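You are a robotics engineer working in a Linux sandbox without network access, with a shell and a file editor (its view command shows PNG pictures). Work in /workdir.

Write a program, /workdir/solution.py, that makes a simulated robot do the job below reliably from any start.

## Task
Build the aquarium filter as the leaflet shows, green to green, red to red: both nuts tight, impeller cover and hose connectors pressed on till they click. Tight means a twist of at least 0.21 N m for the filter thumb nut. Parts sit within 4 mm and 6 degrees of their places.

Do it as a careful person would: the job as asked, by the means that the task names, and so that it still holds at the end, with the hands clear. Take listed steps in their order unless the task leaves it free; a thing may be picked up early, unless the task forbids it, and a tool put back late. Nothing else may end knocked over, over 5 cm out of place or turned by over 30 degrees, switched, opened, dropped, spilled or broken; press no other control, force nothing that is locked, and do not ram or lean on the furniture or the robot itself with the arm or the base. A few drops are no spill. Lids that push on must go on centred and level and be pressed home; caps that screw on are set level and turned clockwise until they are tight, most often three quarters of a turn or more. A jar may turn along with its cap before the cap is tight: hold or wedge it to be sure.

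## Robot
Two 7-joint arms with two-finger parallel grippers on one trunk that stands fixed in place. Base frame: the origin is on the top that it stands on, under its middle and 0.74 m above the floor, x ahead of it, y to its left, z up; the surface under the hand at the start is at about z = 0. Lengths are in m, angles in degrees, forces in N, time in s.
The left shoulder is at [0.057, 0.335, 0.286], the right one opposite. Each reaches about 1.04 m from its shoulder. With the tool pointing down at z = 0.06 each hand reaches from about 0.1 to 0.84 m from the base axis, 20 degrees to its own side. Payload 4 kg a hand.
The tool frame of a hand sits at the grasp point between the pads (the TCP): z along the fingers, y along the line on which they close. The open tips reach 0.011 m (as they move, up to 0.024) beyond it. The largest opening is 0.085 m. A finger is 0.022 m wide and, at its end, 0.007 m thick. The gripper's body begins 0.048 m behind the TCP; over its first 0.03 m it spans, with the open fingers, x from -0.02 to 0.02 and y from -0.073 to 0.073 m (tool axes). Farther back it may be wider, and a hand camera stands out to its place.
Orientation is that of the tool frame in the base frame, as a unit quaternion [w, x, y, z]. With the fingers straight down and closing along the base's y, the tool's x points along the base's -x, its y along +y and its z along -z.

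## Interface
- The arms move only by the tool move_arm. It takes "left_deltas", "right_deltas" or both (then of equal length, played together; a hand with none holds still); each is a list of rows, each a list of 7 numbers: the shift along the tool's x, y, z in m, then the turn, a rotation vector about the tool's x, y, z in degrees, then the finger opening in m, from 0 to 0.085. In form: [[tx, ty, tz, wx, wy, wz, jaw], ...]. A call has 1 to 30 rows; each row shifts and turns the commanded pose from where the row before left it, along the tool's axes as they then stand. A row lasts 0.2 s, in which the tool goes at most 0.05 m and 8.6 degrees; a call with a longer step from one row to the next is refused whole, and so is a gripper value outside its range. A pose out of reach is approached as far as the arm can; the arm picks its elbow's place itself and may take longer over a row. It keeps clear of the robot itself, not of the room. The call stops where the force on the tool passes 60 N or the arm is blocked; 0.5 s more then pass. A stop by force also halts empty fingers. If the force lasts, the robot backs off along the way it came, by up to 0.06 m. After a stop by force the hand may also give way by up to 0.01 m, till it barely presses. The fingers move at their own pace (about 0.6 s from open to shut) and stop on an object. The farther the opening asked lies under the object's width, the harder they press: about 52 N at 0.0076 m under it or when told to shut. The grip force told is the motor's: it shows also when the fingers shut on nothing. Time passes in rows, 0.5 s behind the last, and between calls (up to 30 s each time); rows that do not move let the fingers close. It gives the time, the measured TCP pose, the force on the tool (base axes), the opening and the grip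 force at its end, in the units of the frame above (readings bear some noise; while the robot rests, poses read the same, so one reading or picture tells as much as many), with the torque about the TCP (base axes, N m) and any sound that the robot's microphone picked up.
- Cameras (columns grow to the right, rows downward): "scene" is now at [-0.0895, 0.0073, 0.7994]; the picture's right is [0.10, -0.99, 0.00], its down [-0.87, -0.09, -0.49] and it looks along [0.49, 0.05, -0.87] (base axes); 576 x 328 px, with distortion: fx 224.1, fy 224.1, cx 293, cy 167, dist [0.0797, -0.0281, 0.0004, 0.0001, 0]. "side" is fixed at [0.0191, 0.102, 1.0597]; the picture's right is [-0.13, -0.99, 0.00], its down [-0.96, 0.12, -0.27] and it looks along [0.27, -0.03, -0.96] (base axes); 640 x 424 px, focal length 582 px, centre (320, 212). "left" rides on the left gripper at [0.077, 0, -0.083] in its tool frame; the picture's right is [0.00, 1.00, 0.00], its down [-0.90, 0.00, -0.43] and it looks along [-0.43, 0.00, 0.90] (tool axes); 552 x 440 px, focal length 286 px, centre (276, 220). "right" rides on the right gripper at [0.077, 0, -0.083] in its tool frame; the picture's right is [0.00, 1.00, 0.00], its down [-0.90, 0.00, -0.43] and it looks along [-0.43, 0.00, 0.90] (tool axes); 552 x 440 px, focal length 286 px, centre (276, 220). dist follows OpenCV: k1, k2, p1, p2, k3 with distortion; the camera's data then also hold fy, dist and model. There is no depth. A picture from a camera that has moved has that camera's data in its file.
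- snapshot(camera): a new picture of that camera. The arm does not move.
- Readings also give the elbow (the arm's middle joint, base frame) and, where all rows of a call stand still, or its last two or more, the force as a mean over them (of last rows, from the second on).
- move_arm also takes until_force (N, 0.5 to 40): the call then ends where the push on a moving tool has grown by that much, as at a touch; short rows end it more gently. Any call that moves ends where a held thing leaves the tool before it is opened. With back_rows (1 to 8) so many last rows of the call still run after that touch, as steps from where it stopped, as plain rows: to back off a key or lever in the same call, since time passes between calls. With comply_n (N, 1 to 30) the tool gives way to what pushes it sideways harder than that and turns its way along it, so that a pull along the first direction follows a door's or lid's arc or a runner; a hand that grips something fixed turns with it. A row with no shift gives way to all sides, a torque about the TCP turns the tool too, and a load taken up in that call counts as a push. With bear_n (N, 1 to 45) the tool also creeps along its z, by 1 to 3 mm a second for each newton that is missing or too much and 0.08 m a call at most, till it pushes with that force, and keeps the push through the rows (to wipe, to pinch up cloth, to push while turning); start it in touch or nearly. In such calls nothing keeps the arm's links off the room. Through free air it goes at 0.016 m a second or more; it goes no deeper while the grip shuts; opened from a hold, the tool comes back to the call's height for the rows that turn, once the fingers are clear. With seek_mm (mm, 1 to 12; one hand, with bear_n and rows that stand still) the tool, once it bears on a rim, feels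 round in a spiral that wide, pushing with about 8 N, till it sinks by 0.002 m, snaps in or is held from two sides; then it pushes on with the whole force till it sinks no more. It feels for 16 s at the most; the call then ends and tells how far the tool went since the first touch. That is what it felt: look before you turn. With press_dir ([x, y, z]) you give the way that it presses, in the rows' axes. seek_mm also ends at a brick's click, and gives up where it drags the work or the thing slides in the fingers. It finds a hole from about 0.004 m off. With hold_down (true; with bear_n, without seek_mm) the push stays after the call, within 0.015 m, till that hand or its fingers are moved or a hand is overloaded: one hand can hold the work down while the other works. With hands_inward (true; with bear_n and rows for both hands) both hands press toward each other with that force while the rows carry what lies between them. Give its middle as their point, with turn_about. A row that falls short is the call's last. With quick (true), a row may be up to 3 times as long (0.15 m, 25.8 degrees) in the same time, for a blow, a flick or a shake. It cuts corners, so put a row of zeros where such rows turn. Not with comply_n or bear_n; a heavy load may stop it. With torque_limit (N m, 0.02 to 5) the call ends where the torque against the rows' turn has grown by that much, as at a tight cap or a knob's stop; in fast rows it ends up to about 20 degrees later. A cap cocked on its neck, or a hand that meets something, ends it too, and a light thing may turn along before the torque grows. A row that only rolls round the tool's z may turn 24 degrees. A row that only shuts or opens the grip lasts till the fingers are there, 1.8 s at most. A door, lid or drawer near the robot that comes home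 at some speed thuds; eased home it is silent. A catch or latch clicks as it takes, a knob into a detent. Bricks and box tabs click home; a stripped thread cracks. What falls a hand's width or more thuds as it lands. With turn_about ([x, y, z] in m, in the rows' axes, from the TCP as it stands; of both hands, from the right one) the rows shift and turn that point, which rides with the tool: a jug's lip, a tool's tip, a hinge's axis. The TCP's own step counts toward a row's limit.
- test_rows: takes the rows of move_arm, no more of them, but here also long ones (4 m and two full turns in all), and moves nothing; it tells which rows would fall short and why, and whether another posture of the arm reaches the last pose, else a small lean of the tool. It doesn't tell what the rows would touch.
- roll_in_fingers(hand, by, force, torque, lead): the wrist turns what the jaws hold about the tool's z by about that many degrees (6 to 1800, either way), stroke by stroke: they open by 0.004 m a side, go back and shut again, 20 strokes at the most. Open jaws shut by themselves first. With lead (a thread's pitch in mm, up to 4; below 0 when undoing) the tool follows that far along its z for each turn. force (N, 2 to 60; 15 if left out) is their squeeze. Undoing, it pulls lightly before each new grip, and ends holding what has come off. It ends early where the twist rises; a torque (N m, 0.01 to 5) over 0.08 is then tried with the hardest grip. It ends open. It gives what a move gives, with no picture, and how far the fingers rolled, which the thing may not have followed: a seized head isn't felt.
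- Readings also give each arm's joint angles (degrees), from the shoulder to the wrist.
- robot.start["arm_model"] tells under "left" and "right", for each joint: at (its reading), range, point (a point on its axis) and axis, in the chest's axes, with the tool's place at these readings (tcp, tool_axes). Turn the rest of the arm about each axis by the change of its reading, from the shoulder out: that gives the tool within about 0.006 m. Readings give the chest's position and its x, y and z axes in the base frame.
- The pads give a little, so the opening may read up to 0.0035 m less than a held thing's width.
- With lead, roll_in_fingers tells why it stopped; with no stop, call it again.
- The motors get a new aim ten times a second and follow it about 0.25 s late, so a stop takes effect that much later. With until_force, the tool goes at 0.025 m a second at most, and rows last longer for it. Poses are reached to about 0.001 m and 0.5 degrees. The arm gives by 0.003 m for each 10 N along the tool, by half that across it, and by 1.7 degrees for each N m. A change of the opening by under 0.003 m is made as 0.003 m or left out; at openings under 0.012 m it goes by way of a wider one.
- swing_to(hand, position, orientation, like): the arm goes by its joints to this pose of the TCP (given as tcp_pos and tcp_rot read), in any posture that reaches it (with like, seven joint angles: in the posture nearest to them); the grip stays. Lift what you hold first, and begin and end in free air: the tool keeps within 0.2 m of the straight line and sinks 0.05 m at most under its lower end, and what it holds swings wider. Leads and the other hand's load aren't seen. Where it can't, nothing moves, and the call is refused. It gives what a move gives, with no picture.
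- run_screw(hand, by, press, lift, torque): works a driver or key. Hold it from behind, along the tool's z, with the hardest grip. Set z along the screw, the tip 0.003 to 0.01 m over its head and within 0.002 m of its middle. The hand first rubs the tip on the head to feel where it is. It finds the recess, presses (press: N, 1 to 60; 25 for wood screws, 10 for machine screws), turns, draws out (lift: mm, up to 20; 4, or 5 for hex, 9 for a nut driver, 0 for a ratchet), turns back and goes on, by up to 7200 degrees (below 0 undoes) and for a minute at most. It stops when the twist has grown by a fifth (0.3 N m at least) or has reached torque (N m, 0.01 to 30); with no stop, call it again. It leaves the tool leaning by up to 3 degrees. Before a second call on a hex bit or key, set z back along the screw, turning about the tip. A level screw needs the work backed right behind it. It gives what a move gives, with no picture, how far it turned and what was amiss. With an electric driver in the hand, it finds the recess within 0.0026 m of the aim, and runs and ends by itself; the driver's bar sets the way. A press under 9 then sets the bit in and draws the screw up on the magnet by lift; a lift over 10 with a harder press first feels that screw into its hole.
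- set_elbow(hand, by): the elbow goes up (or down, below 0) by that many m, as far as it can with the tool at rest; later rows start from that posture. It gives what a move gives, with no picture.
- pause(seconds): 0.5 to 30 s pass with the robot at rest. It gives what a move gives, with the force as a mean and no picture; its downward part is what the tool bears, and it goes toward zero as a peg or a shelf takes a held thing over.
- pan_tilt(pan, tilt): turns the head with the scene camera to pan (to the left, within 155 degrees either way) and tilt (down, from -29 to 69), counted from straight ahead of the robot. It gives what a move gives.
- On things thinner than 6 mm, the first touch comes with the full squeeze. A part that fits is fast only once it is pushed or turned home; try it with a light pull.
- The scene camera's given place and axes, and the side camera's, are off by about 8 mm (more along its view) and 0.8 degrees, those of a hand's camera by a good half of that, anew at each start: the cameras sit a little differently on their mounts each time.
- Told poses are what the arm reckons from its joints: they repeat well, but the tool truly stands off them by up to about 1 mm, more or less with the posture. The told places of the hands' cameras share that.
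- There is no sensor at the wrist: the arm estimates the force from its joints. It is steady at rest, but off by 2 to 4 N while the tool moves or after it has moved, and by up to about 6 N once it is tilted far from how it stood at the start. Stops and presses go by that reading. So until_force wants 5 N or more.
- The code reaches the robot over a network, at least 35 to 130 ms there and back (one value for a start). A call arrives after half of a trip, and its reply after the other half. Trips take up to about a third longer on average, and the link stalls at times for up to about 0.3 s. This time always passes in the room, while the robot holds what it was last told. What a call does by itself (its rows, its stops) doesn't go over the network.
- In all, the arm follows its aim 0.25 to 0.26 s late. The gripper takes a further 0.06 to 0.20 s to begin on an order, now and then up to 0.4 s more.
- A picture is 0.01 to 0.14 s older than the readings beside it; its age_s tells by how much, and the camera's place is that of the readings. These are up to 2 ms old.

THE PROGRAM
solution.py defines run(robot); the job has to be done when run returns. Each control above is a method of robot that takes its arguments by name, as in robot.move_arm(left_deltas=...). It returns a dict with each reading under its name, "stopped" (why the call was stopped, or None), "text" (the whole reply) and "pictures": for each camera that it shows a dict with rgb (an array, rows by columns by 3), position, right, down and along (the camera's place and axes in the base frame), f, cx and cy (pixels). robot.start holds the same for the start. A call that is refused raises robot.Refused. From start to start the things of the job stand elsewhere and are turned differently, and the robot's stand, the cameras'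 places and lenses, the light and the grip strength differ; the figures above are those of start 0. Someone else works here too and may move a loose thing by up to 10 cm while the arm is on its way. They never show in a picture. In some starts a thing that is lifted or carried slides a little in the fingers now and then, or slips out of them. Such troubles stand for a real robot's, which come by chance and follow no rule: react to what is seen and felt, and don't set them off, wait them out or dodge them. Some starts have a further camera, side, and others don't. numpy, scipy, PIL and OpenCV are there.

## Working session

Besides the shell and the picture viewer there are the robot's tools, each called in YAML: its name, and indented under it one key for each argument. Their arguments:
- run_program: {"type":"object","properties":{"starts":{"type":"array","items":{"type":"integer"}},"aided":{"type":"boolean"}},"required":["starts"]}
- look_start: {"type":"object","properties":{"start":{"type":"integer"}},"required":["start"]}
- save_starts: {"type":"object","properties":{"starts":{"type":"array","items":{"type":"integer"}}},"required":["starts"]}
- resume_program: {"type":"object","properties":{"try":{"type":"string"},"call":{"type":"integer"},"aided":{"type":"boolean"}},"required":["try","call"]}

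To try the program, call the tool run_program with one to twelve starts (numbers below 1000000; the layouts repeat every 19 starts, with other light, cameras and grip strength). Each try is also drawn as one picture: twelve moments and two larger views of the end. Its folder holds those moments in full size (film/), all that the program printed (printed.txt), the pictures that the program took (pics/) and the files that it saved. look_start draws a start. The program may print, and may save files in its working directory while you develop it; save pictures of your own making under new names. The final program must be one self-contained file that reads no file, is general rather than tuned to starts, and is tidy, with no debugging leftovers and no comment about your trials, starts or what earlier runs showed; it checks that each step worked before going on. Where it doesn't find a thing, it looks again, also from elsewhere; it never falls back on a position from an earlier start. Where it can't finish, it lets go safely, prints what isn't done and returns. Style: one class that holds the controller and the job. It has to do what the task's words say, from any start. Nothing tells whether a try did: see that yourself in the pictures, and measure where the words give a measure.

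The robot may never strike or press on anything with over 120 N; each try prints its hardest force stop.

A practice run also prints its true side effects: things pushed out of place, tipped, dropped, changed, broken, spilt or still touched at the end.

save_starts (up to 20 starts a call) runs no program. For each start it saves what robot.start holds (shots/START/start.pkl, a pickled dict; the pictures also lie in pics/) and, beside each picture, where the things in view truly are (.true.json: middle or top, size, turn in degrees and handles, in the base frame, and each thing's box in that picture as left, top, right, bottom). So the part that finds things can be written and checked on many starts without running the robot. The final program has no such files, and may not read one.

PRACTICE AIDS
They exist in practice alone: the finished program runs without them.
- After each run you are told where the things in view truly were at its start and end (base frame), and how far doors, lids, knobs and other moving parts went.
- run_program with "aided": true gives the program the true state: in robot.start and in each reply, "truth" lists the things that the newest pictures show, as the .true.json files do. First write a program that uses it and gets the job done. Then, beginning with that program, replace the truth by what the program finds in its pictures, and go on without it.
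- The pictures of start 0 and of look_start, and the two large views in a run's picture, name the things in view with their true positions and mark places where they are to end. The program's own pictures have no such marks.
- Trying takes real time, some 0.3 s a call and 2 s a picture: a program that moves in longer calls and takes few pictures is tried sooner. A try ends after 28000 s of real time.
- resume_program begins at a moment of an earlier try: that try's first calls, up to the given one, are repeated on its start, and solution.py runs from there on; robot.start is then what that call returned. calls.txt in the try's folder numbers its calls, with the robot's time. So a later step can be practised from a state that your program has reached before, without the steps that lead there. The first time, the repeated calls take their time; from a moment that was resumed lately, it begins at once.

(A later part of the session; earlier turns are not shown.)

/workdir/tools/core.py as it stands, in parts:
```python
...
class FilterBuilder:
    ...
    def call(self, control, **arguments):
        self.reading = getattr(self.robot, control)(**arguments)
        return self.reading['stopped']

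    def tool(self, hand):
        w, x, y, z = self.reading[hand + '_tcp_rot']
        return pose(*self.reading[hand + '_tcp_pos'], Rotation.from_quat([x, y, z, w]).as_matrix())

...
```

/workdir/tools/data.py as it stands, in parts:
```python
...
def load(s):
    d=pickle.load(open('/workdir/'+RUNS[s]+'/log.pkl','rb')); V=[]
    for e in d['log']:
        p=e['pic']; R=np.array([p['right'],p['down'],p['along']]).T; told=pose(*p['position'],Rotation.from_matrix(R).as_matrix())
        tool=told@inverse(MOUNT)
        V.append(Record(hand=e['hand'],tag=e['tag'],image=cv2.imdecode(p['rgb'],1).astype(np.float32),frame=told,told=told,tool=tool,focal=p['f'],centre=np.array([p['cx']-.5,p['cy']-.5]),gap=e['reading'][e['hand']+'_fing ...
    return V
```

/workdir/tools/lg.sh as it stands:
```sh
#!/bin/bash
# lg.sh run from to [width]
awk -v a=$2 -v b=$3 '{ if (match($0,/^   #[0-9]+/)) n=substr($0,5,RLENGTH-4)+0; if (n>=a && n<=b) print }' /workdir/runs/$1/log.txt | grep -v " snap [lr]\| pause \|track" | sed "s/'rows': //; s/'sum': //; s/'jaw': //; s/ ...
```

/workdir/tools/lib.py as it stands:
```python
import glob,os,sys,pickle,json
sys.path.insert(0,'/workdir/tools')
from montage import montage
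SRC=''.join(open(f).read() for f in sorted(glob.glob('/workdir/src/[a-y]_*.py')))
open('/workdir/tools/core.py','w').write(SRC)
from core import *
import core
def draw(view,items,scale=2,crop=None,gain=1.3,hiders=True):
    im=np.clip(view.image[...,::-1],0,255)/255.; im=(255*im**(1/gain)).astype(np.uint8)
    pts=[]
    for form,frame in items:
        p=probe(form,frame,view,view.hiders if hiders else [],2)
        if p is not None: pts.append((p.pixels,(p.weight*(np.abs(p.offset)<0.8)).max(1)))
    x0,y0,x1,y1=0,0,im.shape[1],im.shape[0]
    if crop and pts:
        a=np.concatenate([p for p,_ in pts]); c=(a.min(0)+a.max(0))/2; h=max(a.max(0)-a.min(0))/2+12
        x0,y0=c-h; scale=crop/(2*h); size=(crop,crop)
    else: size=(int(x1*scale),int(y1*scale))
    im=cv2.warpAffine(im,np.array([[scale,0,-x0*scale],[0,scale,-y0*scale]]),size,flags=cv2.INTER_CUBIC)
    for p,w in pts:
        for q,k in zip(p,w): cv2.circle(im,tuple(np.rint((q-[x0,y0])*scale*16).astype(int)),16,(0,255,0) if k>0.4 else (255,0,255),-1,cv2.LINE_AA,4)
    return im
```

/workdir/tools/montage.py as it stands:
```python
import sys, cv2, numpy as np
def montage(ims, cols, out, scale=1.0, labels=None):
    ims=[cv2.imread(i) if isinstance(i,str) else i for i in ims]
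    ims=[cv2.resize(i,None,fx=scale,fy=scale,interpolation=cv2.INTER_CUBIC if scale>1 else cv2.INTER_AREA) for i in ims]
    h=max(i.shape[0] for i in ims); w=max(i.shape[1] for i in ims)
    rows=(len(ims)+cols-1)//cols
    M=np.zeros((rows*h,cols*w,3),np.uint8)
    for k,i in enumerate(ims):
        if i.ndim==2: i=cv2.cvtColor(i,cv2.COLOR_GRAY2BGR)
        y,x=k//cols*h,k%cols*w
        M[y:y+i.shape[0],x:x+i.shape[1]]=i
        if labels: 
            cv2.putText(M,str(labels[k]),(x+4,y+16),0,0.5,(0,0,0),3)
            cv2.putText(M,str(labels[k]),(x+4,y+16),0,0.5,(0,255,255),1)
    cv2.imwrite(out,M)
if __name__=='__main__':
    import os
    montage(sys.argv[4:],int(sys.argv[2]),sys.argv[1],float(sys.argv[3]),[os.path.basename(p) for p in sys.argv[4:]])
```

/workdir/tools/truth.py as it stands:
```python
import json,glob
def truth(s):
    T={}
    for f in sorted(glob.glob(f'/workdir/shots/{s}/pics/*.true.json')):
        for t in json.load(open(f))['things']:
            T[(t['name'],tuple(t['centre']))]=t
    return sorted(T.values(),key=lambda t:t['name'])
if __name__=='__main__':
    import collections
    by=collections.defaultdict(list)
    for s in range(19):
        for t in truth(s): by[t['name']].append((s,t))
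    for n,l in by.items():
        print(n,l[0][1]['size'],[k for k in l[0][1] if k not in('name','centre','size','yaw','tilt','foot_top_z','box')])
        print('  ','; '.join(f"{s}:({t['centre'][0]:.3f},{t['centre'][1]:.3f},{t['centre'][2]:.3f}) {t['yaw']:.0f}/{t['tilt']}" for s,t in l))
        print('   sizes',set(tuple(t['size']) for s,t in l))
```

```bash
cd /workdir && tools/lg.sh 009_start0 231 400 420 | cut -c1-420; python3 -c "
import sys; sys.path.insert(0,'tools')
from truth import truth
t=truth(0)
for x in (t if isinstance(t,list) else t.values()): print({k:v for k,v in x.items() if k not in ('box',)})
" | cut -c1-260
```

```text
refit case score 0.39 n 209 [308.4 70.5 1.2 yaw -89.0 tilt 0.2] (0.01 -0.29 0.00 | 0.01 -0.03 -0.12)
placed 0.20 (-0.60 0.41 1.41 | -0.67 -0.81 -0.05)
===== lid
left 0 [1.24 1.43] [1.95 1.74]
left 15 [1.33 1.69] [1.95 2.51]
left -15 [1.48 4.18] [2.56 1.67]
right 0 [1.16 1.64] [1.96 1.79]
right 15 [1.24 1.9 ] [1.95 1.86]
right -15 [1.42 4.23] [1.92 1.73]
plan 3.1600215680493555 left 270 270 0
 #233 t383 l {3, [8.3, 0.1, -73.1], 61.0} -> [308.1, 148.7, 279.7] F [-1.1, 0.5, 1.5] gap 60.8 0N 
 #234 t387 swing_to l {[0.44, -0.038, 0.28]} -> [440.1, -38.1, 279.9] F [-1.5, 0.9, 2.1] gap 60.8 0N 
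 #235 t388 l {5, [0.0, 0.0, 159.7], 61.0} -> [440.1, -38.3, 120.4] F [-2.1, 0.2, 2.7] gap 60.8 0N 
refit lid score 0.67 n 540 [440.1 -38.2 0.7 yaw 99.9 tilt 0.0] (-0.23 -0.07 0.67 | 0.00 0.00 -0.08)
 #238 t390 l {1, [-0.1, -0.2, 34.3, 0.0, 0.0, 0.1], 61.0} -> [440.3, -37.5, 86.0] F [-1.8, -0.1, 2.2] gap 60.8 0N 
refit lid score 0.65 n 521 [439.8 -38.4 0.7 yaw 99.9 tilt 0.0] (-0.12 0.33 0.02 | 0.00 0.00 0.02)
 #241 t392 l {1, [0.3, -0.1, 3.0, 0.0, 0.0, -0.0], 61.0} -> [439.7, -38.1, 83.0] F [-2.2, 1.6, 2.0] gap 60.8 0N 
 #242 t394 l {'until_force': 8, 6, [0.0, 0.0, 22.0], 61.0} -> [439.9, -38.4, 60.5] F [-0.9, 0.6, 2.6] gap 60.8 0N 
 #243 t396 l {1, [0.0, 0.0, 0.0], 36.0} -> [440.0, -38.4, 60.6] F [-0.6, 0.3, 2.3] gap 43.9 51N 
 #244 t397 l {3, [0.0, 0.0, -30.0], 36.0} -> [440.1, -38.4, 91.0] F [-0.4, 0.4, -1.4] gap 43.9 52N 
in hand lid score 0.69 n 457 change (-0.16 0.09 -0.50 | 0.24 -0.52 0.25)
 #247 t400 l {6, [0.0, 0.0, -189.0], 36.0} -> [439.6, -38.0, 279.6] F [-1.1, 0.6, -1.7] gap 43.9 51N 
 #248 t410 swing_to l {[0.309, 0.071, 0.28]} -> [309.0, 70.7, 280.3] F [-1.3, 0.0, -0.2] gap 43.9 51N 
 #249 t410 l {2, [-0.2, -0.3, 69.1], 36.0} -> [310.0, 69.6, 214.2] F [0.1, -2.0, 8.2] gap 43.9 52N 
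in hand lid score 0.67 n 456 change (0.24 0.24 -0.86 | 1.38 -0.97 -0.13)
refit case score 0.74 n 280 [307.9 70.4 0.5 yaw -89.0 tilt 0.2] (0.01 -0.48 -0.69 | -0.06 0.01 0.03)
off (-0.91 0.57 4.88 | -0.59 1.81 0.08)
 #252 t412 l {1, [-1.8, -1.1, 26.8, -1.8, 0.3, 0.0], 36.0} -> [310.6, 69.3, 198.3] F [-0.7, -0.7, 30.5] gap 44.3 52N 
in hand lid score 0.67 n 460 change (0.03 0.32 -0.37 | 0.90 -0.19 -0.05)
refit case score 0.75 n 278 [307.8 70.6 0.2 yaw -89.0 tilt 0.3] (-0.13 -0.08 -0.24 | -0.02 0.01 -0.02)
off (-0.69 1.79 11.38 | -0.21 2.43 0.28)
 #255 t415 l {1, [-2.3, -1.9, 13.5, -2.4, 0.2, 0.1], 36.0} -> [311.0, 69.2, 195.1] F [-2.6, -6.0, 51.1] gap 44.6 52N 
 #256 t416 l {'until_force': 6, 16, [-0.4, -0.2, 16.0], 36.0} -> [312.0, 67.2, 200.7] F [-2.7, -1.2, 18.3] gap 44.6 52N STOP row 5 (left hand): force 
 at (0.90 3.12 72.03 | -0.18 3.05 0.71)
 #257 t418 l {1, [0.0, 0.0, 0.0], 51.0} -> [313.2, 65.2, 207.6] F [-1.4, -0.5, 8.1] gap 51.1 0N 
 #258 t420 l {3, [0.6, -0.6, -30.0], 51.0} -> [311.2, 70.5, 223.8] F [-1.8, 1.4, 1.5] gap 50.8 0N 
 #259 t420 l {2, [1.0, 0.5, -40.0], 85.0} -> [311.0, 69.8, 263.8] F [-0.8, 0.2, 1.7] gap 85.0 0N 
refit case score 0.75 n 112 [307.4 70.6 -0.1 yaw -89.0 tilt 0.3] (0.01 -0.40 -0.32 | -0.04 0.00 0.05)
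placed 0.29 (-2.63 0.81 0.84 | -0.65 -0.49 -0.04)
===== nut
left 0 [1.24 1.2 1.27 1.35 1.42 1.5 1.94 2.41 1.54 1.46 1.39 1.31] [4.77 5.69 4.77 3.15 4.46 4.56 4.49 4.41 4.29 2.99 4.44 4.69]
right 0 [inf inf inf inf inf inf inf inf inf inf inf inf] [4.49 4.57 4.47 3.16 4.94 5.36 4.73 4.65 4.4 2.95 4.25 4.42]
plan 4.185036411692674 left 30 270 0
 #262 t424 l {1, [0.4, 0.2, -16.2], 45.0} -> [311.0, 70.0, 279.6] F [-1.4, 1.4, 1.6] gap 44.6 0N 
 #263 t426 swing_to l {[0.228, -0.203, 0.28]} -> [227.8, -203.4, 280.0] F [-1.0, 0.8, 0.6] gap 44.6 0N 
 #264 t428 l {6, [0.0, 0.0, 191.5], 45.0} -> [228.3, -202.9, 88.4] F [-0.9, 0.9, 2.4] gap 44.6 0N 
refit nut score 0.72 n 79 [227.8 -203.4 1.0 yaw 85.0 tilt 0.0] (-0.44 0.19 0.48 | 0.00 0.00 0.00)
 #267 t430 l {1, [0.3, 0.4, 34.5], 45.0} -> [227.7, -203.8, 54.0] F [-1.7, 0.7, 1.6] gap 44.6 0N 
refit nut score 0.70 n 95 [227.7 -203.8 1.7 yaw 85.0 tilt 0.0] (-0.39 0.04 0.67 | 0.00 0.00 0.00)
 #270 t432 l {1, [0.3, 0.2, 2.3], 45.0} -> [227.8, -203.7, 51.8] F [-2.1, 0.4, 1.5] gap 44.6 0N 
 #271 t434 l {'until_force': 8, 6, [0.0, 0.0, 22.0], 45.0} -> [227.8, -203.7, 29.7] F [-0.7, -0.1, 1.2] gap 44.6 0N 
 #272 t435 l {1, [0.0, 0.0, 0.0], 23.0} -> [227.8, -203.7, 29.5] F [-0.1, 0.6, 1.2] gap 27.4 20N 
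 #273 t436 l {3, [0.0, 0.0, -30.0], 23.0} -> [227.4, -203.4, 60.2] F [-0.2, 0.1, 0.1] gap 27.4 20N 
in hand nut score 0.64 n 87 change (0.31 0.00 -0.38 | 0.04 -0.53 -0.00)
 #276 t439 l {7, [0.0, 0.0, -220.4], 23.0} -> [227.1, -203.2, 281.2] F [-2.4, 0.0, 2.7] gap 27.4 20N 
 #277 t443 swing_to l {[0.31, -0.039, 0.28]} -> [309.9, -39.5, 279.8] F [-0.1, 0.3, 2.0] gap 27.4 20N 
 #278 t444 l {3, [-0.2, -0.0, 102.5], 23.0} -> [309.5, -39.0, 177.0] F [-1.9, 0.0, 1.7] gap 27.4 21N 
in hand nut score 0.59 n 87 change (-0.36 0.01 0.42 | -0.02 0.62 -0.00)
refit case score 0.74 n 173 [308.2 70.7 -0.3 yaw -89.0 tilt 0.3] (-0.17 0.77 -0.16 | 0.04 0.02 -0.08)
off (1.01 0.32 0.08 | -0.21 0.40 0.02)
 #281 t446 l {1, [0.7, -0.1, 21.8, 0.0, -0.6, 0.1], 23.0} -> [310.4, -39.4, 155.3] F [-1.5, 0.8, 1.9] gap 27.4 20N 
in hand nut score 0.60 n 84 change (-0.26 0.01 0.31 | -0.03 -0.01 0.00)
refit case score 0.68 n 85 [308.2 70.7 -0.3 yaw -89.0 tilt 0.3] (0.08 0.04 -0.01 | 0.00 0.01 0.05)
off (0.75 0.43 -0.24 | 0.14 0.03 -0.02)
 #284 t448 l {1, [0.4, 0.1, 1.7, 0.0, 0.0, -0.0], 23.0} -> [311.3, -39.1, 153.1] F [-0.7, 0.3, 2.1] gap 27.4 20N 
 #285 t452 l {'until_force': 6, 22, [0.1, 0.0, 22.0], 23.0} -> [310.8, -39.5, 141.4] F [-0.3, 1.4, 2.2] gap 26.6 18N STOP row 17 (left hand): force 
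 at (0.17 0.31 7.45 | 0.15 0.07 0.14)
 #286 t516 roll_in_fingers l {'by': 1800, 'force': 15, 'torque': 0.3, 'lead': 2} -> [310.0, -39.2, 138.4] F [-1.0, -0.1, 1.6] gap 40.7 0N fingers rolled: 990.0 | strokes: 6 {'fingers rolled': 990.0, 'strokes': 6}
 at (0.27 0.00 4.45 | -0.17 1.19 89.97)
time: 516.5
left_tcp_pos: [0.31, -0.0392, 0.1384]
left_tcp_rot: [0.002, 0.701, 0.713, 0.007]
left_wrist_force: [-1.0, -0.1, 1.6]
left_mean force: [-1.15, -0.13, 1.65]
left_torque: [0.09, -0.25, 0.06]
left_finger_gap: 0.0407
left_finger_force: 0.0
left_joint angles: [17.4, 49.3, -68.2, 99.6, 50.4, 67.9, 168.4]
left_elbow: [0.3628, 0.245, 0.5651]
right_tcp_pos: [0.2497, -0.6991, 0.4198]
right_tcp_rot: [-0.002, 0.865, -0.502, 0.001]
right_wrist_force: [-0.9, -0.3, -1.1]
right_mean force: [-0.96, -0.44, -1.08]
right_torque: [-0.02, -0.13, -0.1]
right_finger_gap: 0.0853
right_finger_force: 0.1
right_joint angles: [-61.3, 14.1, 2.6, 69.4, -0.8, 96.5, 3.6]
right_elbow: [0.1049, -0.4229, 0.694]
chest position: [-0.0, -0.0001, 0.2858]
chest axes: [[1.0, 0.0, 0.0], [0.0, 1.0, 0.0], [0.0, 0.0, 1.0]]
head pan, tilt: [5.9, 60.7]
fingers rolled: 990.0
strokes: 6
 #287 t518 l {1, [0.0, 0.0, 0.0], 37.0} -> [310.0, -39.2, 138.4] F [-1.0, 0.0, 1.7] gap 36.4 0N 
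 #288 t519 l {3, [0.2, 0.4, -30.0], 37.0} -> [310.4, -38.8, 168.4] F [-1.1, -0.2, 1.0] gap 36.7 0N 
 #289 t520 l {2, [0.3, 0.5, -40.0], 85.0} -> [310.2, -38.7, 208.4] F [-1.2, 0.4, 1.0] gap 85.0 0N 
refit case score 0.00 n 0 [308.2 70.7 -0.3 yaw -89.0 tilt 0.3] (0.00 0.00 0.00 | 0.00 0.00 0.00)
placed 0.70 (0.99 -0.31 5.64 | -0.04 0.23 -0.00)
===== nut
left 0 [2.36 2.44 2.51 3.72 2.53 2.45 2.38 2.3 2.22 2.15 2.21 2.29] [5.69 6.02 5.91 4.13 5.43 5.53 5.46 5.38 5.22 3.91 5.37 5.62]
right 0 [inf inf inf inf inf inf inf inf inf inf inf inf] [4.49 4.57 4.47 3.16 4.62 5.93 5.01 4.73 4.48 3.02 4.33 4.43]
plan 6.0625230285119 left 270 270 0
 #292 t523 l {3, [0.5, 0.9, -71.6], 45.0} -> [310.4, -38.8, 280.2] F [-1.4, 0.3, 1.5] gap 44.6 0N 
 #293 t533 swing_to l {[0.262, -0.269, 0.28]} -> [261.9, -269.1, 280.1] F [-1.1, -0.8, 0.7] gap 44.6 0N 
 #294 t534 l {6, [0.0, 0.0, 191.5], 45.0} -> [261.8, -269.1, 88.0] F [-1.2, 1.0, 1.0] gap 44.6 0N 
refit nut score 0.72 n 79 [261.8 -269.5 1.1 yaw -164.0 tilt 0.0] (0.34 0.40 0.64 | 0.00 0.00 0.00)
 #297 t536 l {1, [0.4, 0.3, 34.4], 45.0} -> [261.3, -268.4, 53.3] F [-0.9, -0.1, 0.8] gap 44.6 0N 
refit nut score 0.72 n 95 [262.0 -269.8 1.8 yaw -164.0 tilt 0.0] (-0.11 0.34 0.69 | 0.00 0.00 0.00)
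 #300 t538 l {1, [0.3, -0.1, 2.3], 45.0} -> [261.8, -269.4, 52.0] F [-2.0, 0.5, 1.9] gap 44.6 0N 
 #301 t540 l {'until_force': 8, 6, [0.0, 0.0, 22.0], 45.0} -> [261.9, -269.6, 29.2] F [-1.8, 0.6, 1.6] gap 44.6 0N 
 #302 t541 l {1, [0.0, 0.0, 0.0], 23.0} -> [261.8, -269.7, 29.5] F [-1.8, 0.5, 1.8] gap 28.1 25N 
 #303 t543 l {3, [0.0, 0.0, -30.0], 23.0} -> [261.8, -269.7, 59.7] F [-0.8, -0.3, 1.0] gap 28.1 26N 
in hand nut score 0.61 n 108 change (0.76 0.00 -0.74 | 0.00 -0.22 0.00)
 #306 t546 l {7, [0.0, 0.0, -220.2], 23.0} -> [261.9, -269.3, 280.4] F [-2.0, 0.2, 0.9] gap 28.1 25N 
 #307 t552 swing_to l {[0.306, 0.181, 0.28]} -> [306.2, 181.3, 279.8] F [-0.6, 0.4, 2.5] gap 28.1 26N 
 #308 t553 l {3, [0.3, 0.1, 103.0], 23.0} -> [306.6, 180.6, 177.5] F [-0.6, -0.4, 2.1] gap 28.1 25N 
in hand nut score 0.57 n 104 change (-0.16 0.12 0.05 | -0.12 0.37 0.01)
refit case score 0.75 n 111 [307.3 69.3 -0.3 yaw -89.1 tilt 0.3] (1.39 -0.96 0.00 | -0.01 0.03 -0.06)
off (-1.25 0.85 0.52 | 0.30 -0.23 0.20)
 #311 t555 l {1, [-0.7, 1.3, 21.9, 0.1, -0.4, 0.1], 23.0} -> [305.2, 179.5, 155.1] F [-0.4, 0.5, 1.9] gap 28.1 25N 
in hand nut score 0.57 n 105 change (-0.06 -0.02 0.04 | -0.06 0.13 -0.00)
refit case score 0.79 n 87 [307.3 69.5 -0.3 yaw -89.0 tilt 0.3] (-0.24 0.06 0.00 | 0.00 0.01 0.04)
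off (0.24 -0.38 0.18 | 0.26 -0.28 0.14)
 #314 t557 l {1, [0.1, -0.2, 1.9, 0.1, -0.1, -0.0], 23.0} -> [305.2, 179.5, 153.2] F [-0.6, 0.8, 0.8] gap 28.1 25N 
 #315 t559 l {'until_force': 6, 22, [0.2, 0.1, 22.0], 23.0} -> [306.1, 179.8, 149.0] F [-1.2, 1.3, 3.9] gap 28.1 25N STOP row 7 (left hand): force 
 at (-0.46 0.54 15.79 | 0.08 0.09 0.16)
 #316 t583 roll_in_fingers l {'by': 1800, 'force': 15, 'torque': 0.3, 'lead': 2} -> [306.6, 180.5, 146.0] F [0.0, 0.2, 1.9] gap 0.0 27N STOP fingers rolled: 280.0 | strokes: 2 | stopped: the grip shut on nothing {'fingers rolled': 280.0, 'strokes': 2}
 at (-0.67 0.13 12.79 | -0.21 -0.32 -100.32)
time: 583.1
left_tcp_pos: [0.3066, 0.1805, 0.146]
left_tcp_rot: [-0.001, -0.647, 0.762, 0.004]
left_wrist_force: [0.0, 0.2, 1.9]
left_mean force: [-0.01, 0.18, 1.84]
left_torque: [-0.16, -0.26, 0.09]
left_finger_gap: 0.0
left_finger_force: 27.4
left_joint angles: [-23.5, 33.6, -76.5, 126.2, 41.6, 53.7, 20.8]
left_elbow: [0.2651, 0.43, 0.6401]
right_tcp_pos: [0.2497, -0.6991, 0.4198]
right_tcp_rot: [-0.002, 0.865, -0.502, 0.001]
right_wrist_force: [-0.8, -0.3, -1.0]
right_mean force: [-0.85, -0.29, -1.02]
right_torque: [-0.03, -0.13, -0.09]
right_finger_gap: 0.0853
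right_finger_force: 0.1
right_joint angles: [-61.3, 14.1, 2.6, 69.4, -0.9, 96.5, 3.6]
right_elbow: [0.1049, -0.4231, 0.694]
chest position: [-0.0, -0.0001, 0.2858]
chest axes: [[1.0, 0.0, 0.0], [0.0, 1.0, 0.0], [0.0, 0.0, 1.0]]
head pan, tilt: [5.9, 60.7]
fingers rolled: 280.0
strokes: 2
stopped: the grip shut on nothing
 #317 t584 l {1, [0.0, 0.0, 0.0], 37.0} -> [306.3, 180.5, 146.4] F [-0.6, 0.0, 1.6] gap 36.7 0N 
 #318 t586 l {3, [-0.1, 0.2, -30.0], 37.0} -> [306.3, 181.1, 176.7] F [-0.9, 0.6, 1.3] gap 36.7 0N 
 #319 t587 l {2, [-0.1, 0.3, -40.0], 85.0} -> [306.3, 180.5, 217.0] F [-0.4, -0.1, 1.2] gap 85.3 0N 
refit case score 0.00 n 0 [307.3 69.5 -0.3 yaw -89.0 tilt 0.3] (0.00 0.00 0.00 | 0.00 0.00 0.00)
placed 0.22 (-2.21 -0.07 8.40 | 0.22 -0.45 -0.00)
===== red connector
left 0 inf [ inf inf inf inf inf inf inf 1.45 1.51 2.31 inf inf]
left 180 inf [ inf inf inf inf inf inf inf 1.33 1.34 1.97 inf inf]
right 0 1.7774648922540015 [ inf inf inf 5.36 2.46 2.43 2.99 2.58 2.39 3.74 inf inf]
right 180 2.5280378498202913 [ inf inf inf 4.61 1.71 1.77 1.88 1.84 1.55 2.86 inf inf]
 #322 t590 l {2, [-0.2, 0.5, -63.6], 85.0} -> [306.5, 180.6, 280.5] F [-1.4, 0.2, 2.2] gap 85.3 0N 
 #323 t595 swing_to l {[0.25, 0.7, 0.42]} -> [249.6, 700.8, 420.5] F [-0.4, -0.1, 1.2] gap 85.3 0N 
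 #324 t603 swing_to r {[0.211, -0.325, 0.28]} -> [210.4, -324.3, 279.3] F [-0.5, -1.6, 0.5] gap 85.3 0N 
 #325 t606 r {6, [-150.8, 0.0, 126.6], 41.6} -> [210.4, -325.3, 83.9] F [-0.4, -1.0, 2.0] gap 41.8 0N 
refit red connector score 0.82 n 137 [189.0 -317.2 15.8 yaw 159.0 tilt 101.0] (-0.23 -0.56 0.21 | 0.26 0.03 0.00)
 #328 t608 r {1, [-26.8, -0.7, 22.2, -0.2, 0.0, 0.2], 41.6} -> [210.2, -325.9, 48.7] F [1.1, -1.8, 2.0] gap 41.8 0N 
refit red connector score 0.76 n 135 [189.1 -317.0 16.2 yaw 159.0 tilt 100.6] (-0.44 0.16 -0.10 | 0.02 -0.43 -0.00)
 #331 t610 r {1, [-1.8, 0.2, 1.6, -0.0, -0.4, 0.0], 41.6} -> [210.7, -326.0, 46.8] F [-0.7, -1.5, 2.0] gap 41.8 0N 
 #332 t611 r {'until_force': 8, 6, [-16.8, 0.0, 14.3], 41.6} -> [210.3, -325.4, 24.0] F [-1.5, -1.5, 0.9] gap 41.8 0N 
 #333 t612 r {1, [0.0, 0.0, 0.0], 19.6} -> [210.4, -325.4, 24.1] F [-1.4, -1.2, 1.1] gap 23.8 20N 
 #334 t614 r {3, [22.8, -0.0, -19.4], 19.6} -> [210.7, -325.6, 54.6] F [0.0, -1.4, 0.2] gap 23.8 20N 
in hand red connector score 0.67 n 104 change (-0.55 0.15 -0.72 | 0.12 0.05 -0.73)
 #337 t617 r {7, [172.2, -0.2, -146.5], 19.6} -> [210.7, -325.3, 280.3] F [-1.1, -1.1, 1.5] gap 23.8 20N 
 #338 t627 swing_to r {[0.207, -0.311, 0.28]} -> [207.6, -311.3, 280.2] F [-2.5, -0.9, -0.8] gap 23.8 20N 
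 #339 t629 r {7, [185.9, -1.3, 150.7, -0.1, -0.1, 0.7], 19.6} -> [206.0, -311.6, 40.6] F [-1.2, -1.2, 0.6] gap 23.8 20N 
in hand red connector score 0.75 n 103 change (0.18 -0.07 -0.44 | 0.05 0.94 -0.02)
 #342 t631 r {1, [12.3, -0.1, 10.5, -0.0, -0.9, 0.0], 19.6} -> [206.2, -311.4, 24.9] F [-1.2, -0.6, 0.9] gap 23.8 20N 
 #343 t632 r {'until_force': 6, 8, [6.3, -0.1, 4.9], 19.6} -> [207.2, -311.2, 23.8] F [-1.0, -0.9, 1.3] gap 23.8 20N STOP row 5 (right hand): force 
 #344 t633 r {1, [0.0, 0.0, 0.0], 38.0} -> [206.3, -311.5, 23.5] F [-1.1, -1.0, 0.5] gap 38.5 0N 
 #345 t635 r {6, [-47.3, 0.7, -36.9], 38.0} -> [206.4, -311.7, 83.4] F [-0.9, 0.0, 0.1] gap 38.5 0N 
left 0 [inf inf inf inf inf inf inf inf inf inf inf inf] [1.73 2.54 1.93 1.69 1.62 1.54 1.47 1.39 1.43 1.5 1.58 1.65]
right 0 [inf inf inf inf inf inf inf inf inf inf inf inf] [1.47 1.55 1.62 1.7 1.93 2.52 1.73 1.66 1.58 1.51 1.43 1.4 ]
plan inf left 0 0 0
 #346 t637 r {6, [-154.6, 2.4, -120.8], 38.0} -> [206.4, -311.8, 279.9] F [-1.9, -1.5, -1.9] gap 38.5 0N 
 #347 t643 swing_to r {[0.25, -0.7, 0.42]} -> [250.1, -700.2, 420.3] F [-0.6, -0.4, 1.0] gap 38.5 0N 
Traceback (most recent call last):
 File "solution.py", line 850, in run
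 hand, part, seat, goal = d.bring(name, x, z); e = part.sort.entry
 ~~~~~~~^^^^^^^^^^^^
 File "solution.py", line 806, in bring
 self.fetch(hand, part, grip_on(sort, a, lean), sort.width, sort.squeeze)
 ~~~~~~~~~~^^^^^^^^^^^^^^^^^^^^^^^^^^^^^^^^^^^^^^^^^^^^^^^^^^^^^^^^^^^^^^
 File "solution.py", line 777, in fetch
 self.travel(hand, part.frame @ grip)
 ~~~~~~~~~~~^^^^^^^^^^^^^^^^^^^^^^^^^
 File "solution.py", line 649, in travel
 self.cross(hand, goal)
 ~~~~~~~~~~^^^^^^^^^^^^
 File "solution.py", line 683, in cross
 raise RuntimeError(f'the {hand} hand finds no way')
RuntimeError: the left hand finds no way

{'name': 'aquarium filter leaflet', 'centre': [0.623, 0.019, 0.133], 'size': [0.42, 0.193, 0.265], 'yaw': -91.0, 'tilt': 0, 'foot_top_z': [0.0, 0.265]}
{'name': 'black filter foam', 'centre': [0.45, 0.264, 0.045], 'size': [0.039, 0.079, 0.09], 'yaw': -62.0, 'tilt': 0, 'foot_top_z': [0.0, 0.09]}
{'name': 'blue filter foam', 'centre': [0.441, 0.169, 0.045], 'size': [0.039, 0.079, 0.09], 'yaw': -152.0, 'tilt': 0, 'foot_top_z': [0.0, 0.09]}
{'name': 'carbon cartridge', 'centre': [0.456, 0.374, 0.045], 'size': [0.031, 0.079, 0.09], 'yaw': 159.0, 'tilt': 0, 'foot_top_z': [0.0, 0.09]}
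{'name': 'drip stand', 'centre': [0.272, 0.311, 0.013], 'size': [0.13, 0.096, 0.026], 'yaw': -102.0, 'tilt': 0, 'foot_top_z': [0.0, 0.026]}
{'name': 'filter case', 'centre': [0.309, 0.071, 0.06], 'size': [0.238, 0.09, 0.12], 'yaw': -89.0, 'tilt': 0, 'foot_top_z': [0.0, 0.12]}
{'name': 'filter grid', 'centre': [0.282, 0.359, 0.05], 'size': [0.004, 0.08, 0.09], 'yaw': -102.0, 'tilt': 2, 'foot_top_z': [0.005, 0.095]}
{'name': 'filter grid', 'centre': [0.273, 0.315, 0.05], 'size': [0.004, 0.08, 0.09], 'yaw': -102.0, 'tilt': 2, 'foot_top_z': [0.005, 0.095]}
{'name': 'filter impeller', 'centre': [0.166, 0.185, 0.022], 'size': [0.029, 0.029, 0.043], 'yaw': 176.0, 'tilt': 0, 'foot_top_z': [0.0, 0.043]}
{'name': 'filter lid', 'centre': [0.44, -0.038, 0.028], 'size': [0.238, 0.09, 0.056], 'yaw': 100.0, 'tilt': 0, 'foot_top_z': [0.0, 0.056]}
{'name': 'filter thumb nut', 'centre': [0.228, -0.203, 0.009], 'size': [0.028, 0.027, 0.017], 'yaw': 85.0, 'tilt': 0, 'foot_top_z': [0.0, 0.017]}
{'name': 'filter thumb nut', 'centre': [0.262, -0.269, 0.009], 'size': [0.028, 0.027, 0.017], 'yaw': -164.0, 'tilt': 0, 'foot_top_z': [0.0, 0.017]}
{'name': 'fountain crown', 'centre': [0.385, 0.468, 0.01], 'size': [0.04, 0.04, 0.02], 'yaw': -90.0, 'tilt': 0, 'foot_top_z': [0.0, 0.02]}
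{'name': 'green hose connector', 'centre': [0.367, -0.205, 0.011], 'size': [0.024, 0.024, 0.048], 'yaw': -158.0, 'tilt': 101, 'foot_top_z': [-0.005, 0.028]}
{'name': 'impeller cover', 'centre': [0.247, -0.112, 0.017], 'size': [0.044, 0.044, 0.033], 'yaw': -145.0, 'tilt': 0, 'foot_top_z': [0.0, 0.033]}
{'name': 'red hose connector', 'centre': [0.211, -0.325, 0.011], 'size': [0.024, 0.024, 0.048], 'yaw': -21.0, 'tilt': 101, 'foot_top_z': [-0.005, 0.028]}
```

```bash
cd /workdir && OMP_NUM_THREADS=1 python3 tools/show.py 009_start0 2 1.4 177 -186 191 194; ls runs/009_start0 runs/009_start0/film | head -40
```

```text
runs/009_start0:
calls.txt
film
film.png
log.txt
pics
printed.txt
solution.py
views.pkl

runs/009_start0/film:
00_0s.png
01_49s.png
02_79s.png
03_109s.png
04_139s.png
05_169s.png
06_215s.png
07_252s.png
08_312s.png
09_387s.png
10_517s.png
11_643s.png
```

View /workdir/view/a.png

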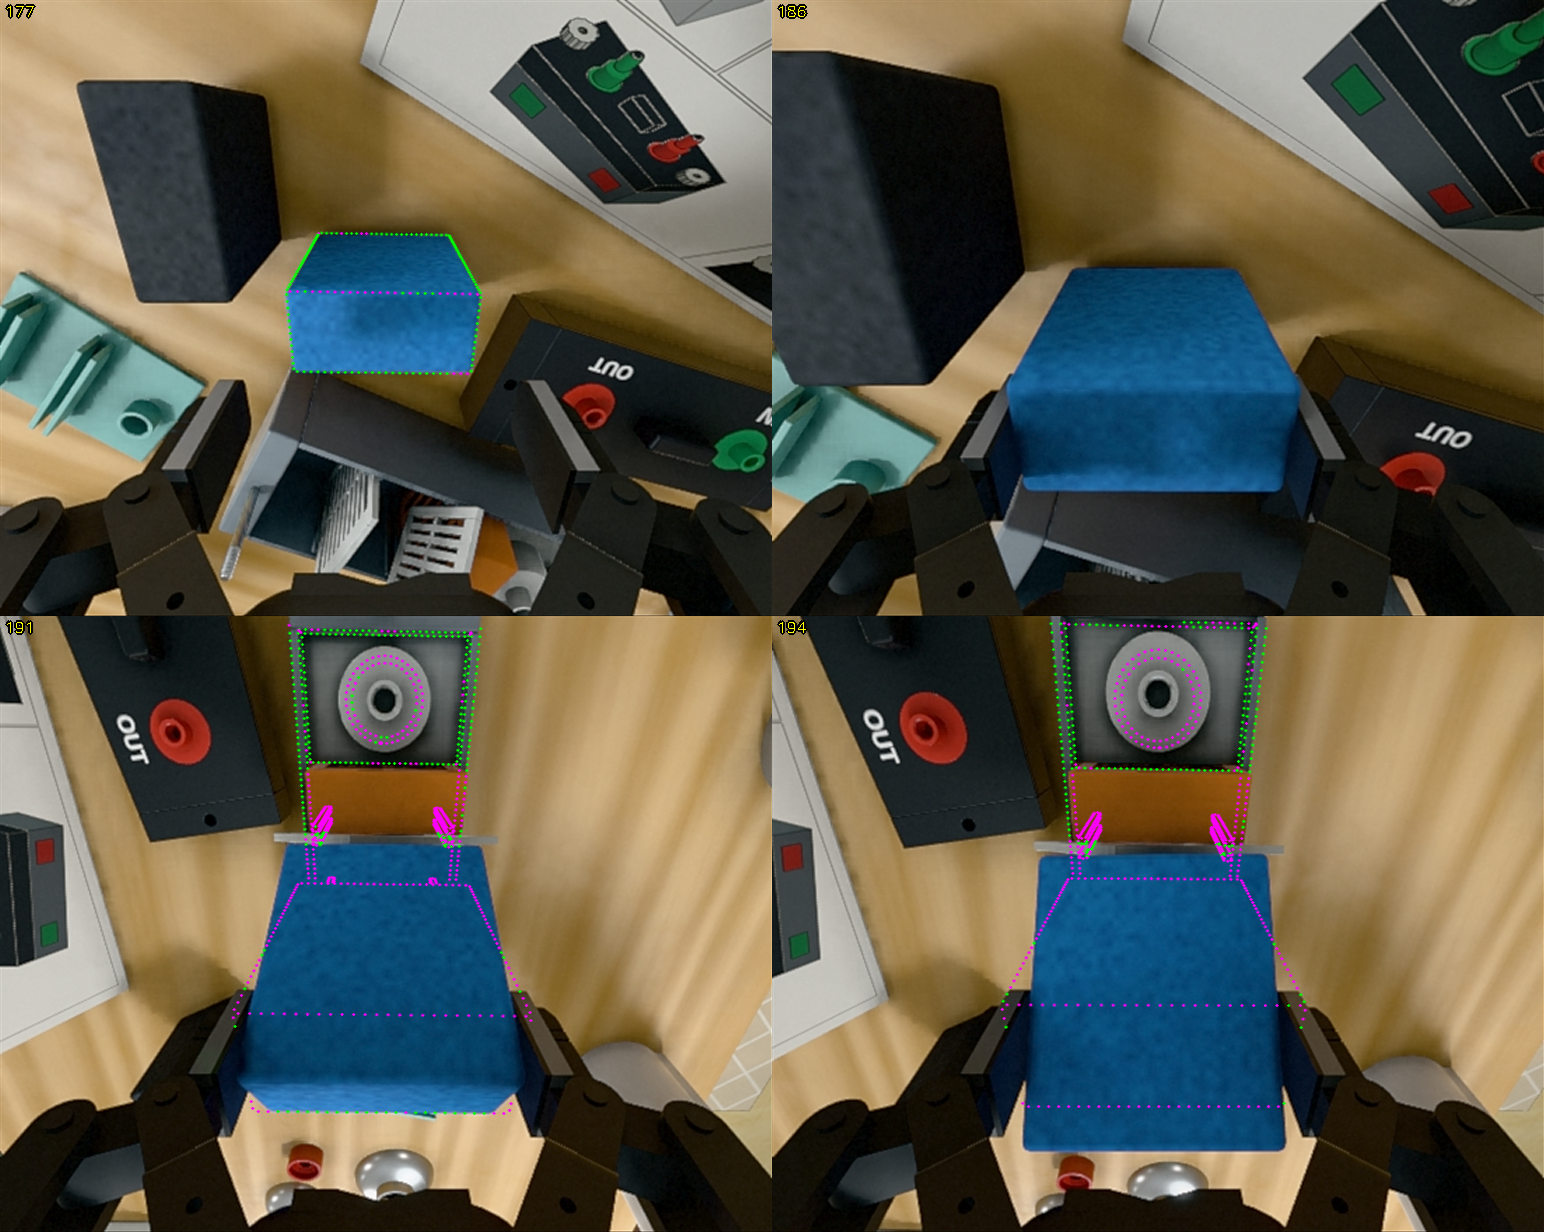

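```bash
cd /workdir && cat tools/data.py tools/lib.py dev/collect.py && cat > /tmp/m.py <<'E'
import sys; sys.path.insert(0,'/workdir/tools')
from lib import *
import glob
ims=[cv2.imread(f'/workdir/shots/{s}/pics/'+sorted(x for x in __import__('os').listdir(f'/workdir/shots/{s}/pics') if x.endswith('left.png'))[0]) for s in range(19)]
montage(ims,5,'/workdir/view/a.png',0.62,list(range(19)))
E
python3 /tmp/m.py
```

```text
from lib import *
from truth import truth
MOUNT=pose(0.077,0,-0.083,np.array([[0,1,0],[-0.903,0,-0.4297],[-0.4297,0,0.903]]).T)
RUNS={0:'runs/004_start0',**{s:f'runs/005_start{s}' for s in (1,2,3,4,5,6,8,11,12,13,16,17)}}
def at(x,y,yaw,z=0): return pose(x,y,z)@turn(Z,yaw)
def load(s):
    d=pickle.load(open('/workdir/'+RUNS[s]+'/log.pkl','rb')); V=[]
    for e in d['log']:
        p=e['pic']; R=np.array([p['right'],p['down'],p['along']]).T; told=pose(*p['position'],Rotation.from_matrix(R).as_matrix())
        tool=told@inverse(MOUNT)
        V.append(Record(hand=e['hand'],tag=e['tag'],image=cv2.imdecode(p['rgb'],1).astype(np.float32),frame=told,told=told,tool=tool,focal=p['f'],centre=np.array([p['cx']-.5,p['cy']-.5]),gap=e['reading'][e['hand']+'_finger_gap'],reading=e['reading'],hiders=[(gripper(0.085),tool)]))
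    return V
import glob,os,sys,pickle,json
sys.path.insert(0,'/workdir/tools')
from montage import montage
SRC=''.join(open(f).read() for f in sorted(glob.glob('/workdir/src/[a-y]_*.py')))
open('/workdir/tools/core.py','w').write(SRC)
from core import *
import core
def draw(view,items,scale=2,crop=None,gain=1.3,hiders=True):
    im=np.clip(view.image[...,::-1],0,255)/255.; im=(255*im**(1/gain)).astype(np.uint8)
    pts=[]
    for form,frame in items:
        p=probe(form,frame,view,view.hiders if hiders else [],2)
        if p is not None: pts.append((p.pixels,(p.weight*(np.abs(p.offset)<0.8)).max(1)))
    x0,y0,x1,y1=0,0,im.shape[1],im.shape[0]
    if crop and pts:
        a=np.concatenate([p for p,_ in pts]); c=(a.min(0)+a.max(0))/2; h=max(a.max(0)-a.min(0))/2+12
        x0,y0=c-h; scale=crop/(2*h); size=(crop,crop)
    else: size=(int(x1*scale),int(y1*scale))
    im=cv2.warpAffine(im,np.array([[scale,0,-x0*scale],[0,scale,-y0*scale]]),size,flags=cv2.INTER_CUBIC)
    for p,w in pts:
        for q,k in zip(p,w): cv2.circle(im,tuple(np.rint((q-[x0,y0])*scale*16).astype(int)),16,(0,255,0) if k>0.4 else (255,0,255),-1,cv2.LINE_AA,4)
    return im
import pickle, time
def run(robot):
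    R={'r':robot.start}; log=[]
    ch={h:arm_chain(robot.start['arm_model'][h],robot.start['chest position']) for h in('left','right')}
    def tool(h):
        q=R['r'][h+'_tcp_rot']; return pose(*R['r'][h+'_tcp_pos'],Rotation.from_quat([*q[1:],q[0]]).as_matrix())
    def glide(h,T):
        a=tool(h); tw=twist_of(inverse(a)@T); n=max(1,math.ceil(max(np.linalg.norm(tw[:3])/0.045,np.linalg.norm(tw[3:])/0.14))); rows=[]
        for i in range(n):
            rows.append([*map(float,nudge(tw*i/n)[:3,:3].T@tw[:3]/n),*map(float,np.degrees(tw[3:])/n),0.085])
        R['r']=robot.move_arm(**{h+'_deltas':rows})
    def swing(h,T):
        J,room=postures(ch[h],[T]); cost=np.abs(np.tile(ELBOW_SWINGS,2)-(10 if h=='right' else -10))*0.3+np.maximum(0,20-room[0])*3+(room[0]<3)*1000
        k=np.argmin(cost)
        if cost[k]>900: print('no posture',h,T[:3,3]); return False
        q=Rotation.from_matrix(T[:3,:3]).as_quat(); q0=np.array(R['r'][h+'_joint angles']); t0=R['r']['time']
        try: R['r']=robot.swing_to(hand=h,position=T[:3,3].tolist(),orientation=[float(q[3]),*map(float,q[:3])],like=J[0,k].tolist())
        except robot.Refused as e: print('refused',h,T[:3,3],e); return False
        q1=np.array(R['r'][h+'_joint angles'])
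        pass
        return True
    def snap(h,tag):
        p=robot.snapshot(camera=h)['pictures'][h]; p=dict(p); p['rgb']=cv2.imencode('.png',p['rgb'])[1]
        log.append(dict(hand=h,tag=tag,pic=p,reading={k:v for k,v in R['r'].items() if k not in('pictures','truth')}))
    case=[t for t in robot.start['truth'] if t['name']=='filter case'][0]
    C=pose(*case['centre'][:2])@turn(Z,case['yaw'])
    for h in ch: glide(h,pose(z=0.4-tool(h)[2,3])@tool(h))
    def park(h): swing(h,pose(0.3,0.6 if h=='left' else -0.6,0.45)@DOWN)
    park('left')
    for h,s in (('right',-1),('left',1)):
        for x,y,yaw in ((0.38,0.6,0),(0.38,0.35,0),(0.38,0.1,0),(0.24,0.1,180),(0.29,0.35,180),(0.24,0.6,180)):
            if swing(h,pose(x,s*y,0.4)@turn(Z,yaw)@turn(Y,8)@DOWN): snap(h,'survey')
        for yaw in (90,0,-90,180):
            if swing(h,C@turn(Z,yaw)@pose(0.02 if yaw%180 else 0.045,0,0.22 if yaw%180 else 0.26)@DOWN): snap(h,'calib')
        glide(h,pose(z=0.36-tool(h)[2,3])@tool(h))
        park(h)
    pickle.dump(dict(log=log,start={k:v for k,v in robot.start.items() if k!='pictures'}),open('log.pkl','wb'))
```

View /workdir/view/a.png

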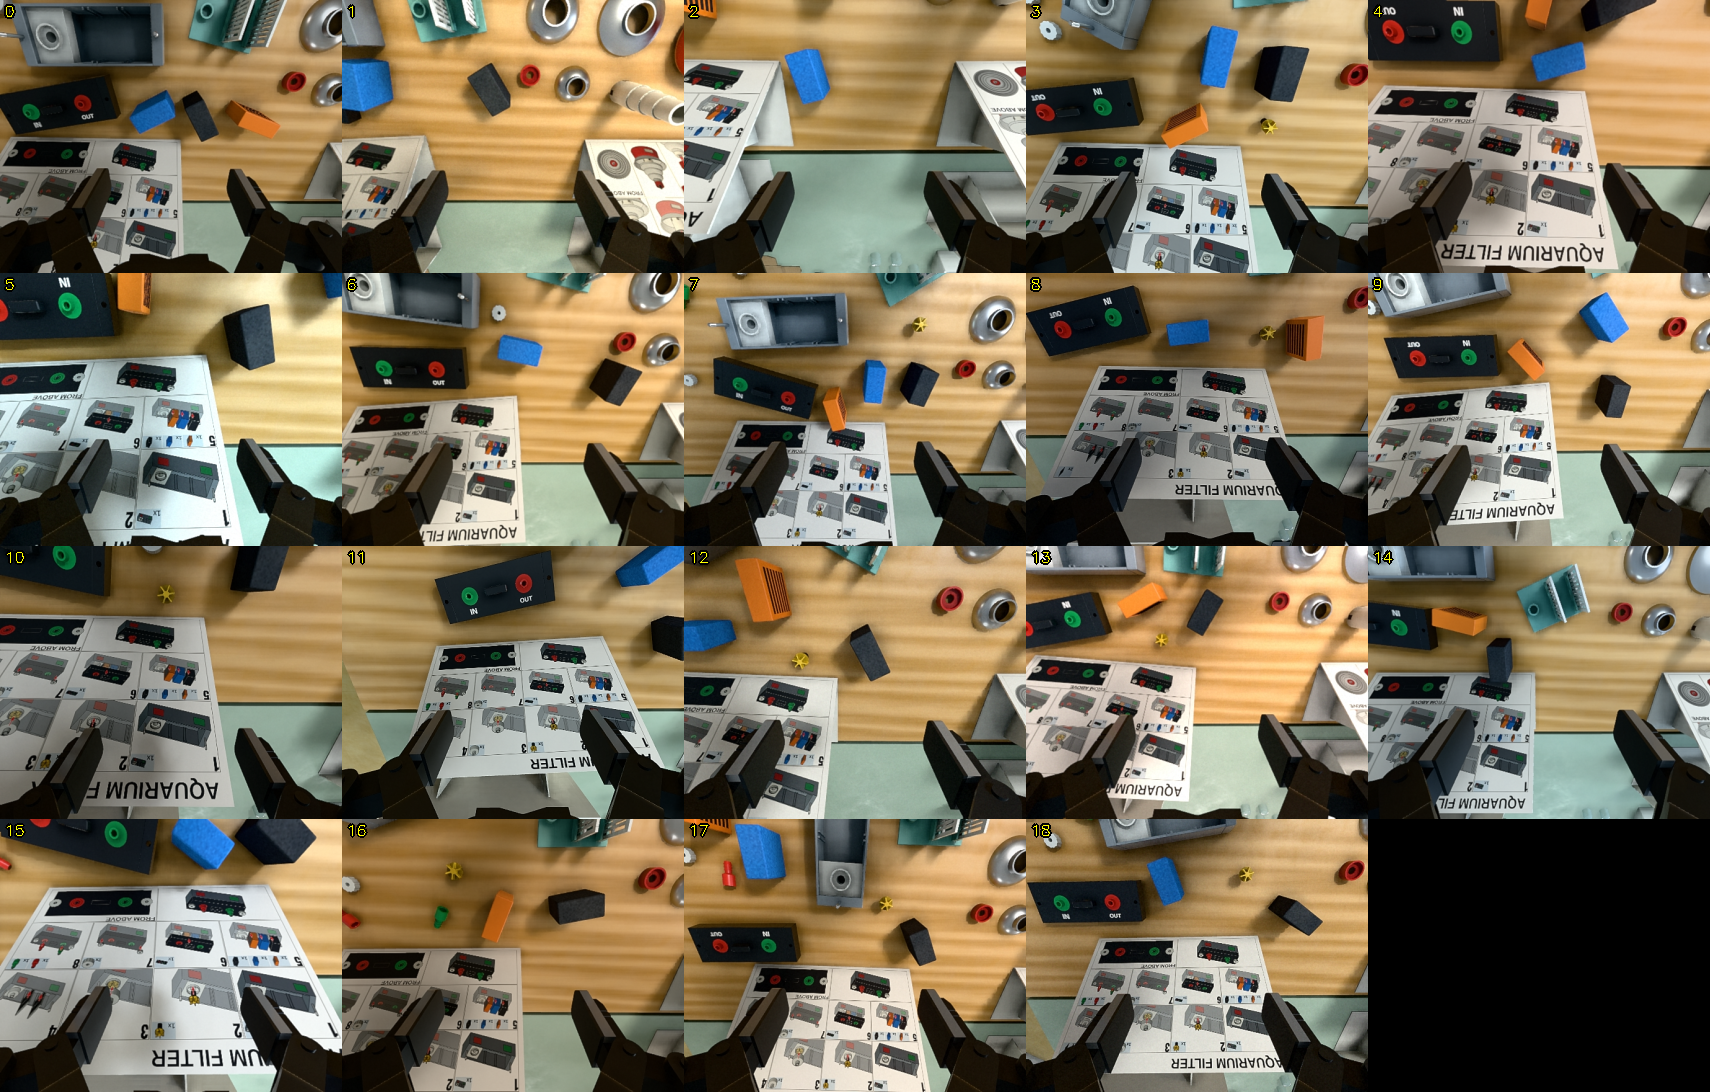

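```bash
cd /workdir
cat tools/montage.py; sed -n 1,39p tools/cal1.py | cut -c1-220; cat > /tmp/m.py <<'E'
import sys; sys.path.insert(0,'/workdir/tools')
from data import *
V=[v for v in load(11) if v.tag=='survey']
montage([v.image[...,::-1].astype(np.uint8) for v in V],4,'/workdir/view/a.png',0.8,[f'{v.hand} {v.tool[0,3]:.2f} {v.tool[1,3]:.2f}' for v in V])
E
python3 /tmp/m.py
```

```text
import sys, cv2, numpy as np
def montage(ims, cols, out, scale=1.0, labels=None):
    ims=[cv2.imread(i) if isinstance(i,str) else i for i in ims]
    ims=[cv2.resize(i,None,fx=scale,fy=scale,interpolation=cv2.INTER_CUBIC if scale>1 else cv2.INTER_AREA) for i in ims]
    h=max(i.shape[0] for i in ims); w=max(i.shape[1] for i in ims)
    rows=(len(ims)+cols-1)//cols
    M=np.zeros((rows*h,cols*w,3),np.uint8)
    for k,i in enumerate(ims):
        if i.ndim==2: i=cv2.cvtColor(i,cv2.COLOR_GRAY2BGR)
        y,x=k//cols*h,k%cols*w
        M[y:y+i.shape[0],x:x+i.shape[1]]=i
        if labels: 
            cv2.putText(M,str(labels[k]),(x+4,y+16),0,0.5,(0,0,0),3)
            cv2.putText(M,str(labels[k]),(x+4,y+16),0,0.5,(0,255,255),1)
    cv2.imwrite(out,M)
if __name__=='__main__':
    import os
    montage(sys.argv[4:],int(sys.argv[2]),sys.argv[1],float(sys.argv[3]),[os.path.basename(p) for p in sys.argv[4:]])
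from data import *
np.set_printoptions(suppress=True,linewidth=200)
LENS=np.diag([0.003,0.003,0.007,*np.radians([0.5]*3)])
SWAY=np.diag([3e-4]*3+[6e-4]*3)
def calib(views,frame,form=CASE,verbose=False):
    """case only"""
    n=len(views); free=loose(frame,0.002,1.5,0.0003)
    x=np.zeros(6+len(free)+6*n)
    for it,widths in enumerate([None,(3,2.5,2),(2,1.5,1.2),(1.2,1,1),(1,.8,.7,.7)]):
        P=[];M=[]
        T=frame@nudge(x[6:10]@free)
        for i,v in enumerate(views):
            v.frame=v.tool@nudge(x[10+6*i:16+6*i]@SWAY)@MOUNT@nudge(x[:6]@LENS)
            p=probe(form,T,v,v.hiders,6 if widths else 20)
            if p is None: continue
            m=np.zeros((len(p.moves),len(x)))
            m[:,:6]=-p.moves@adjoint(inverse(T)@v.frame)@LENS.T
            m[:,6:10]=p.moves@free.T
            m[:,10+6*i:16+6*i]=-p.moves@adjoint(inverse(T)@v.tool)@SWAY.T
            P.append(p);M.append(m)
        pr=merge(P);M=np.concatenate(M)
        if widths is None: x[:10]+=search(M[:,:10],pr,20)
        else:
            st,ag,g=settle(M,pr,x,widths); x+=st
    for i,v in enumerate(views):
        v.frame=v.tool@nudge(x[10+6*i:16+6*i]@SWAY)@MOUNT@nudge(x[:6]@LENS)
    return Record(lens=x[:6]@LENS,frame=frame@nudge(x[6:10]@free),score=ag@pr.share/pr.share.sum(),sway=x[10:].reshape(-1,6),sd=np.sqrt(np.diag(np.linalg.inv(g)))[:6]@LENS)
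if __name__=='__main__':
    out={}
    for s in RUNS:
        V=load(s); c=[t for t in truth(s) if t['name']=='filter case'][0]
        for h in('left','right'):
            vs=[v for v in V if v.hand==h]
            if sum(v.tag=='calib' for v in vs)<3: continue
            r=calib(vs,at(*c['centre'][:2],c['yaw']))
            print(s,h[0],np.round(r.lens[:3]*1e3,1),np.round(np.degrees(r.lens[3:]),2),'score %.2f'%r.score,'case',np.round((r.frame[:3,3]-[*c['centre'][:2],0])*1e3,1),round(heading(r.frame[:3,0])-c['yaw'],2),'sway',np.r
            out[s,h]=(r,[v.frame for v in vs])
    print(np.round(r.sd[:3]*1e3,2),np.degrees(r.sd[3:]))
    pickle.dump(out,open('tools/cal1.pkl','wb'))
```

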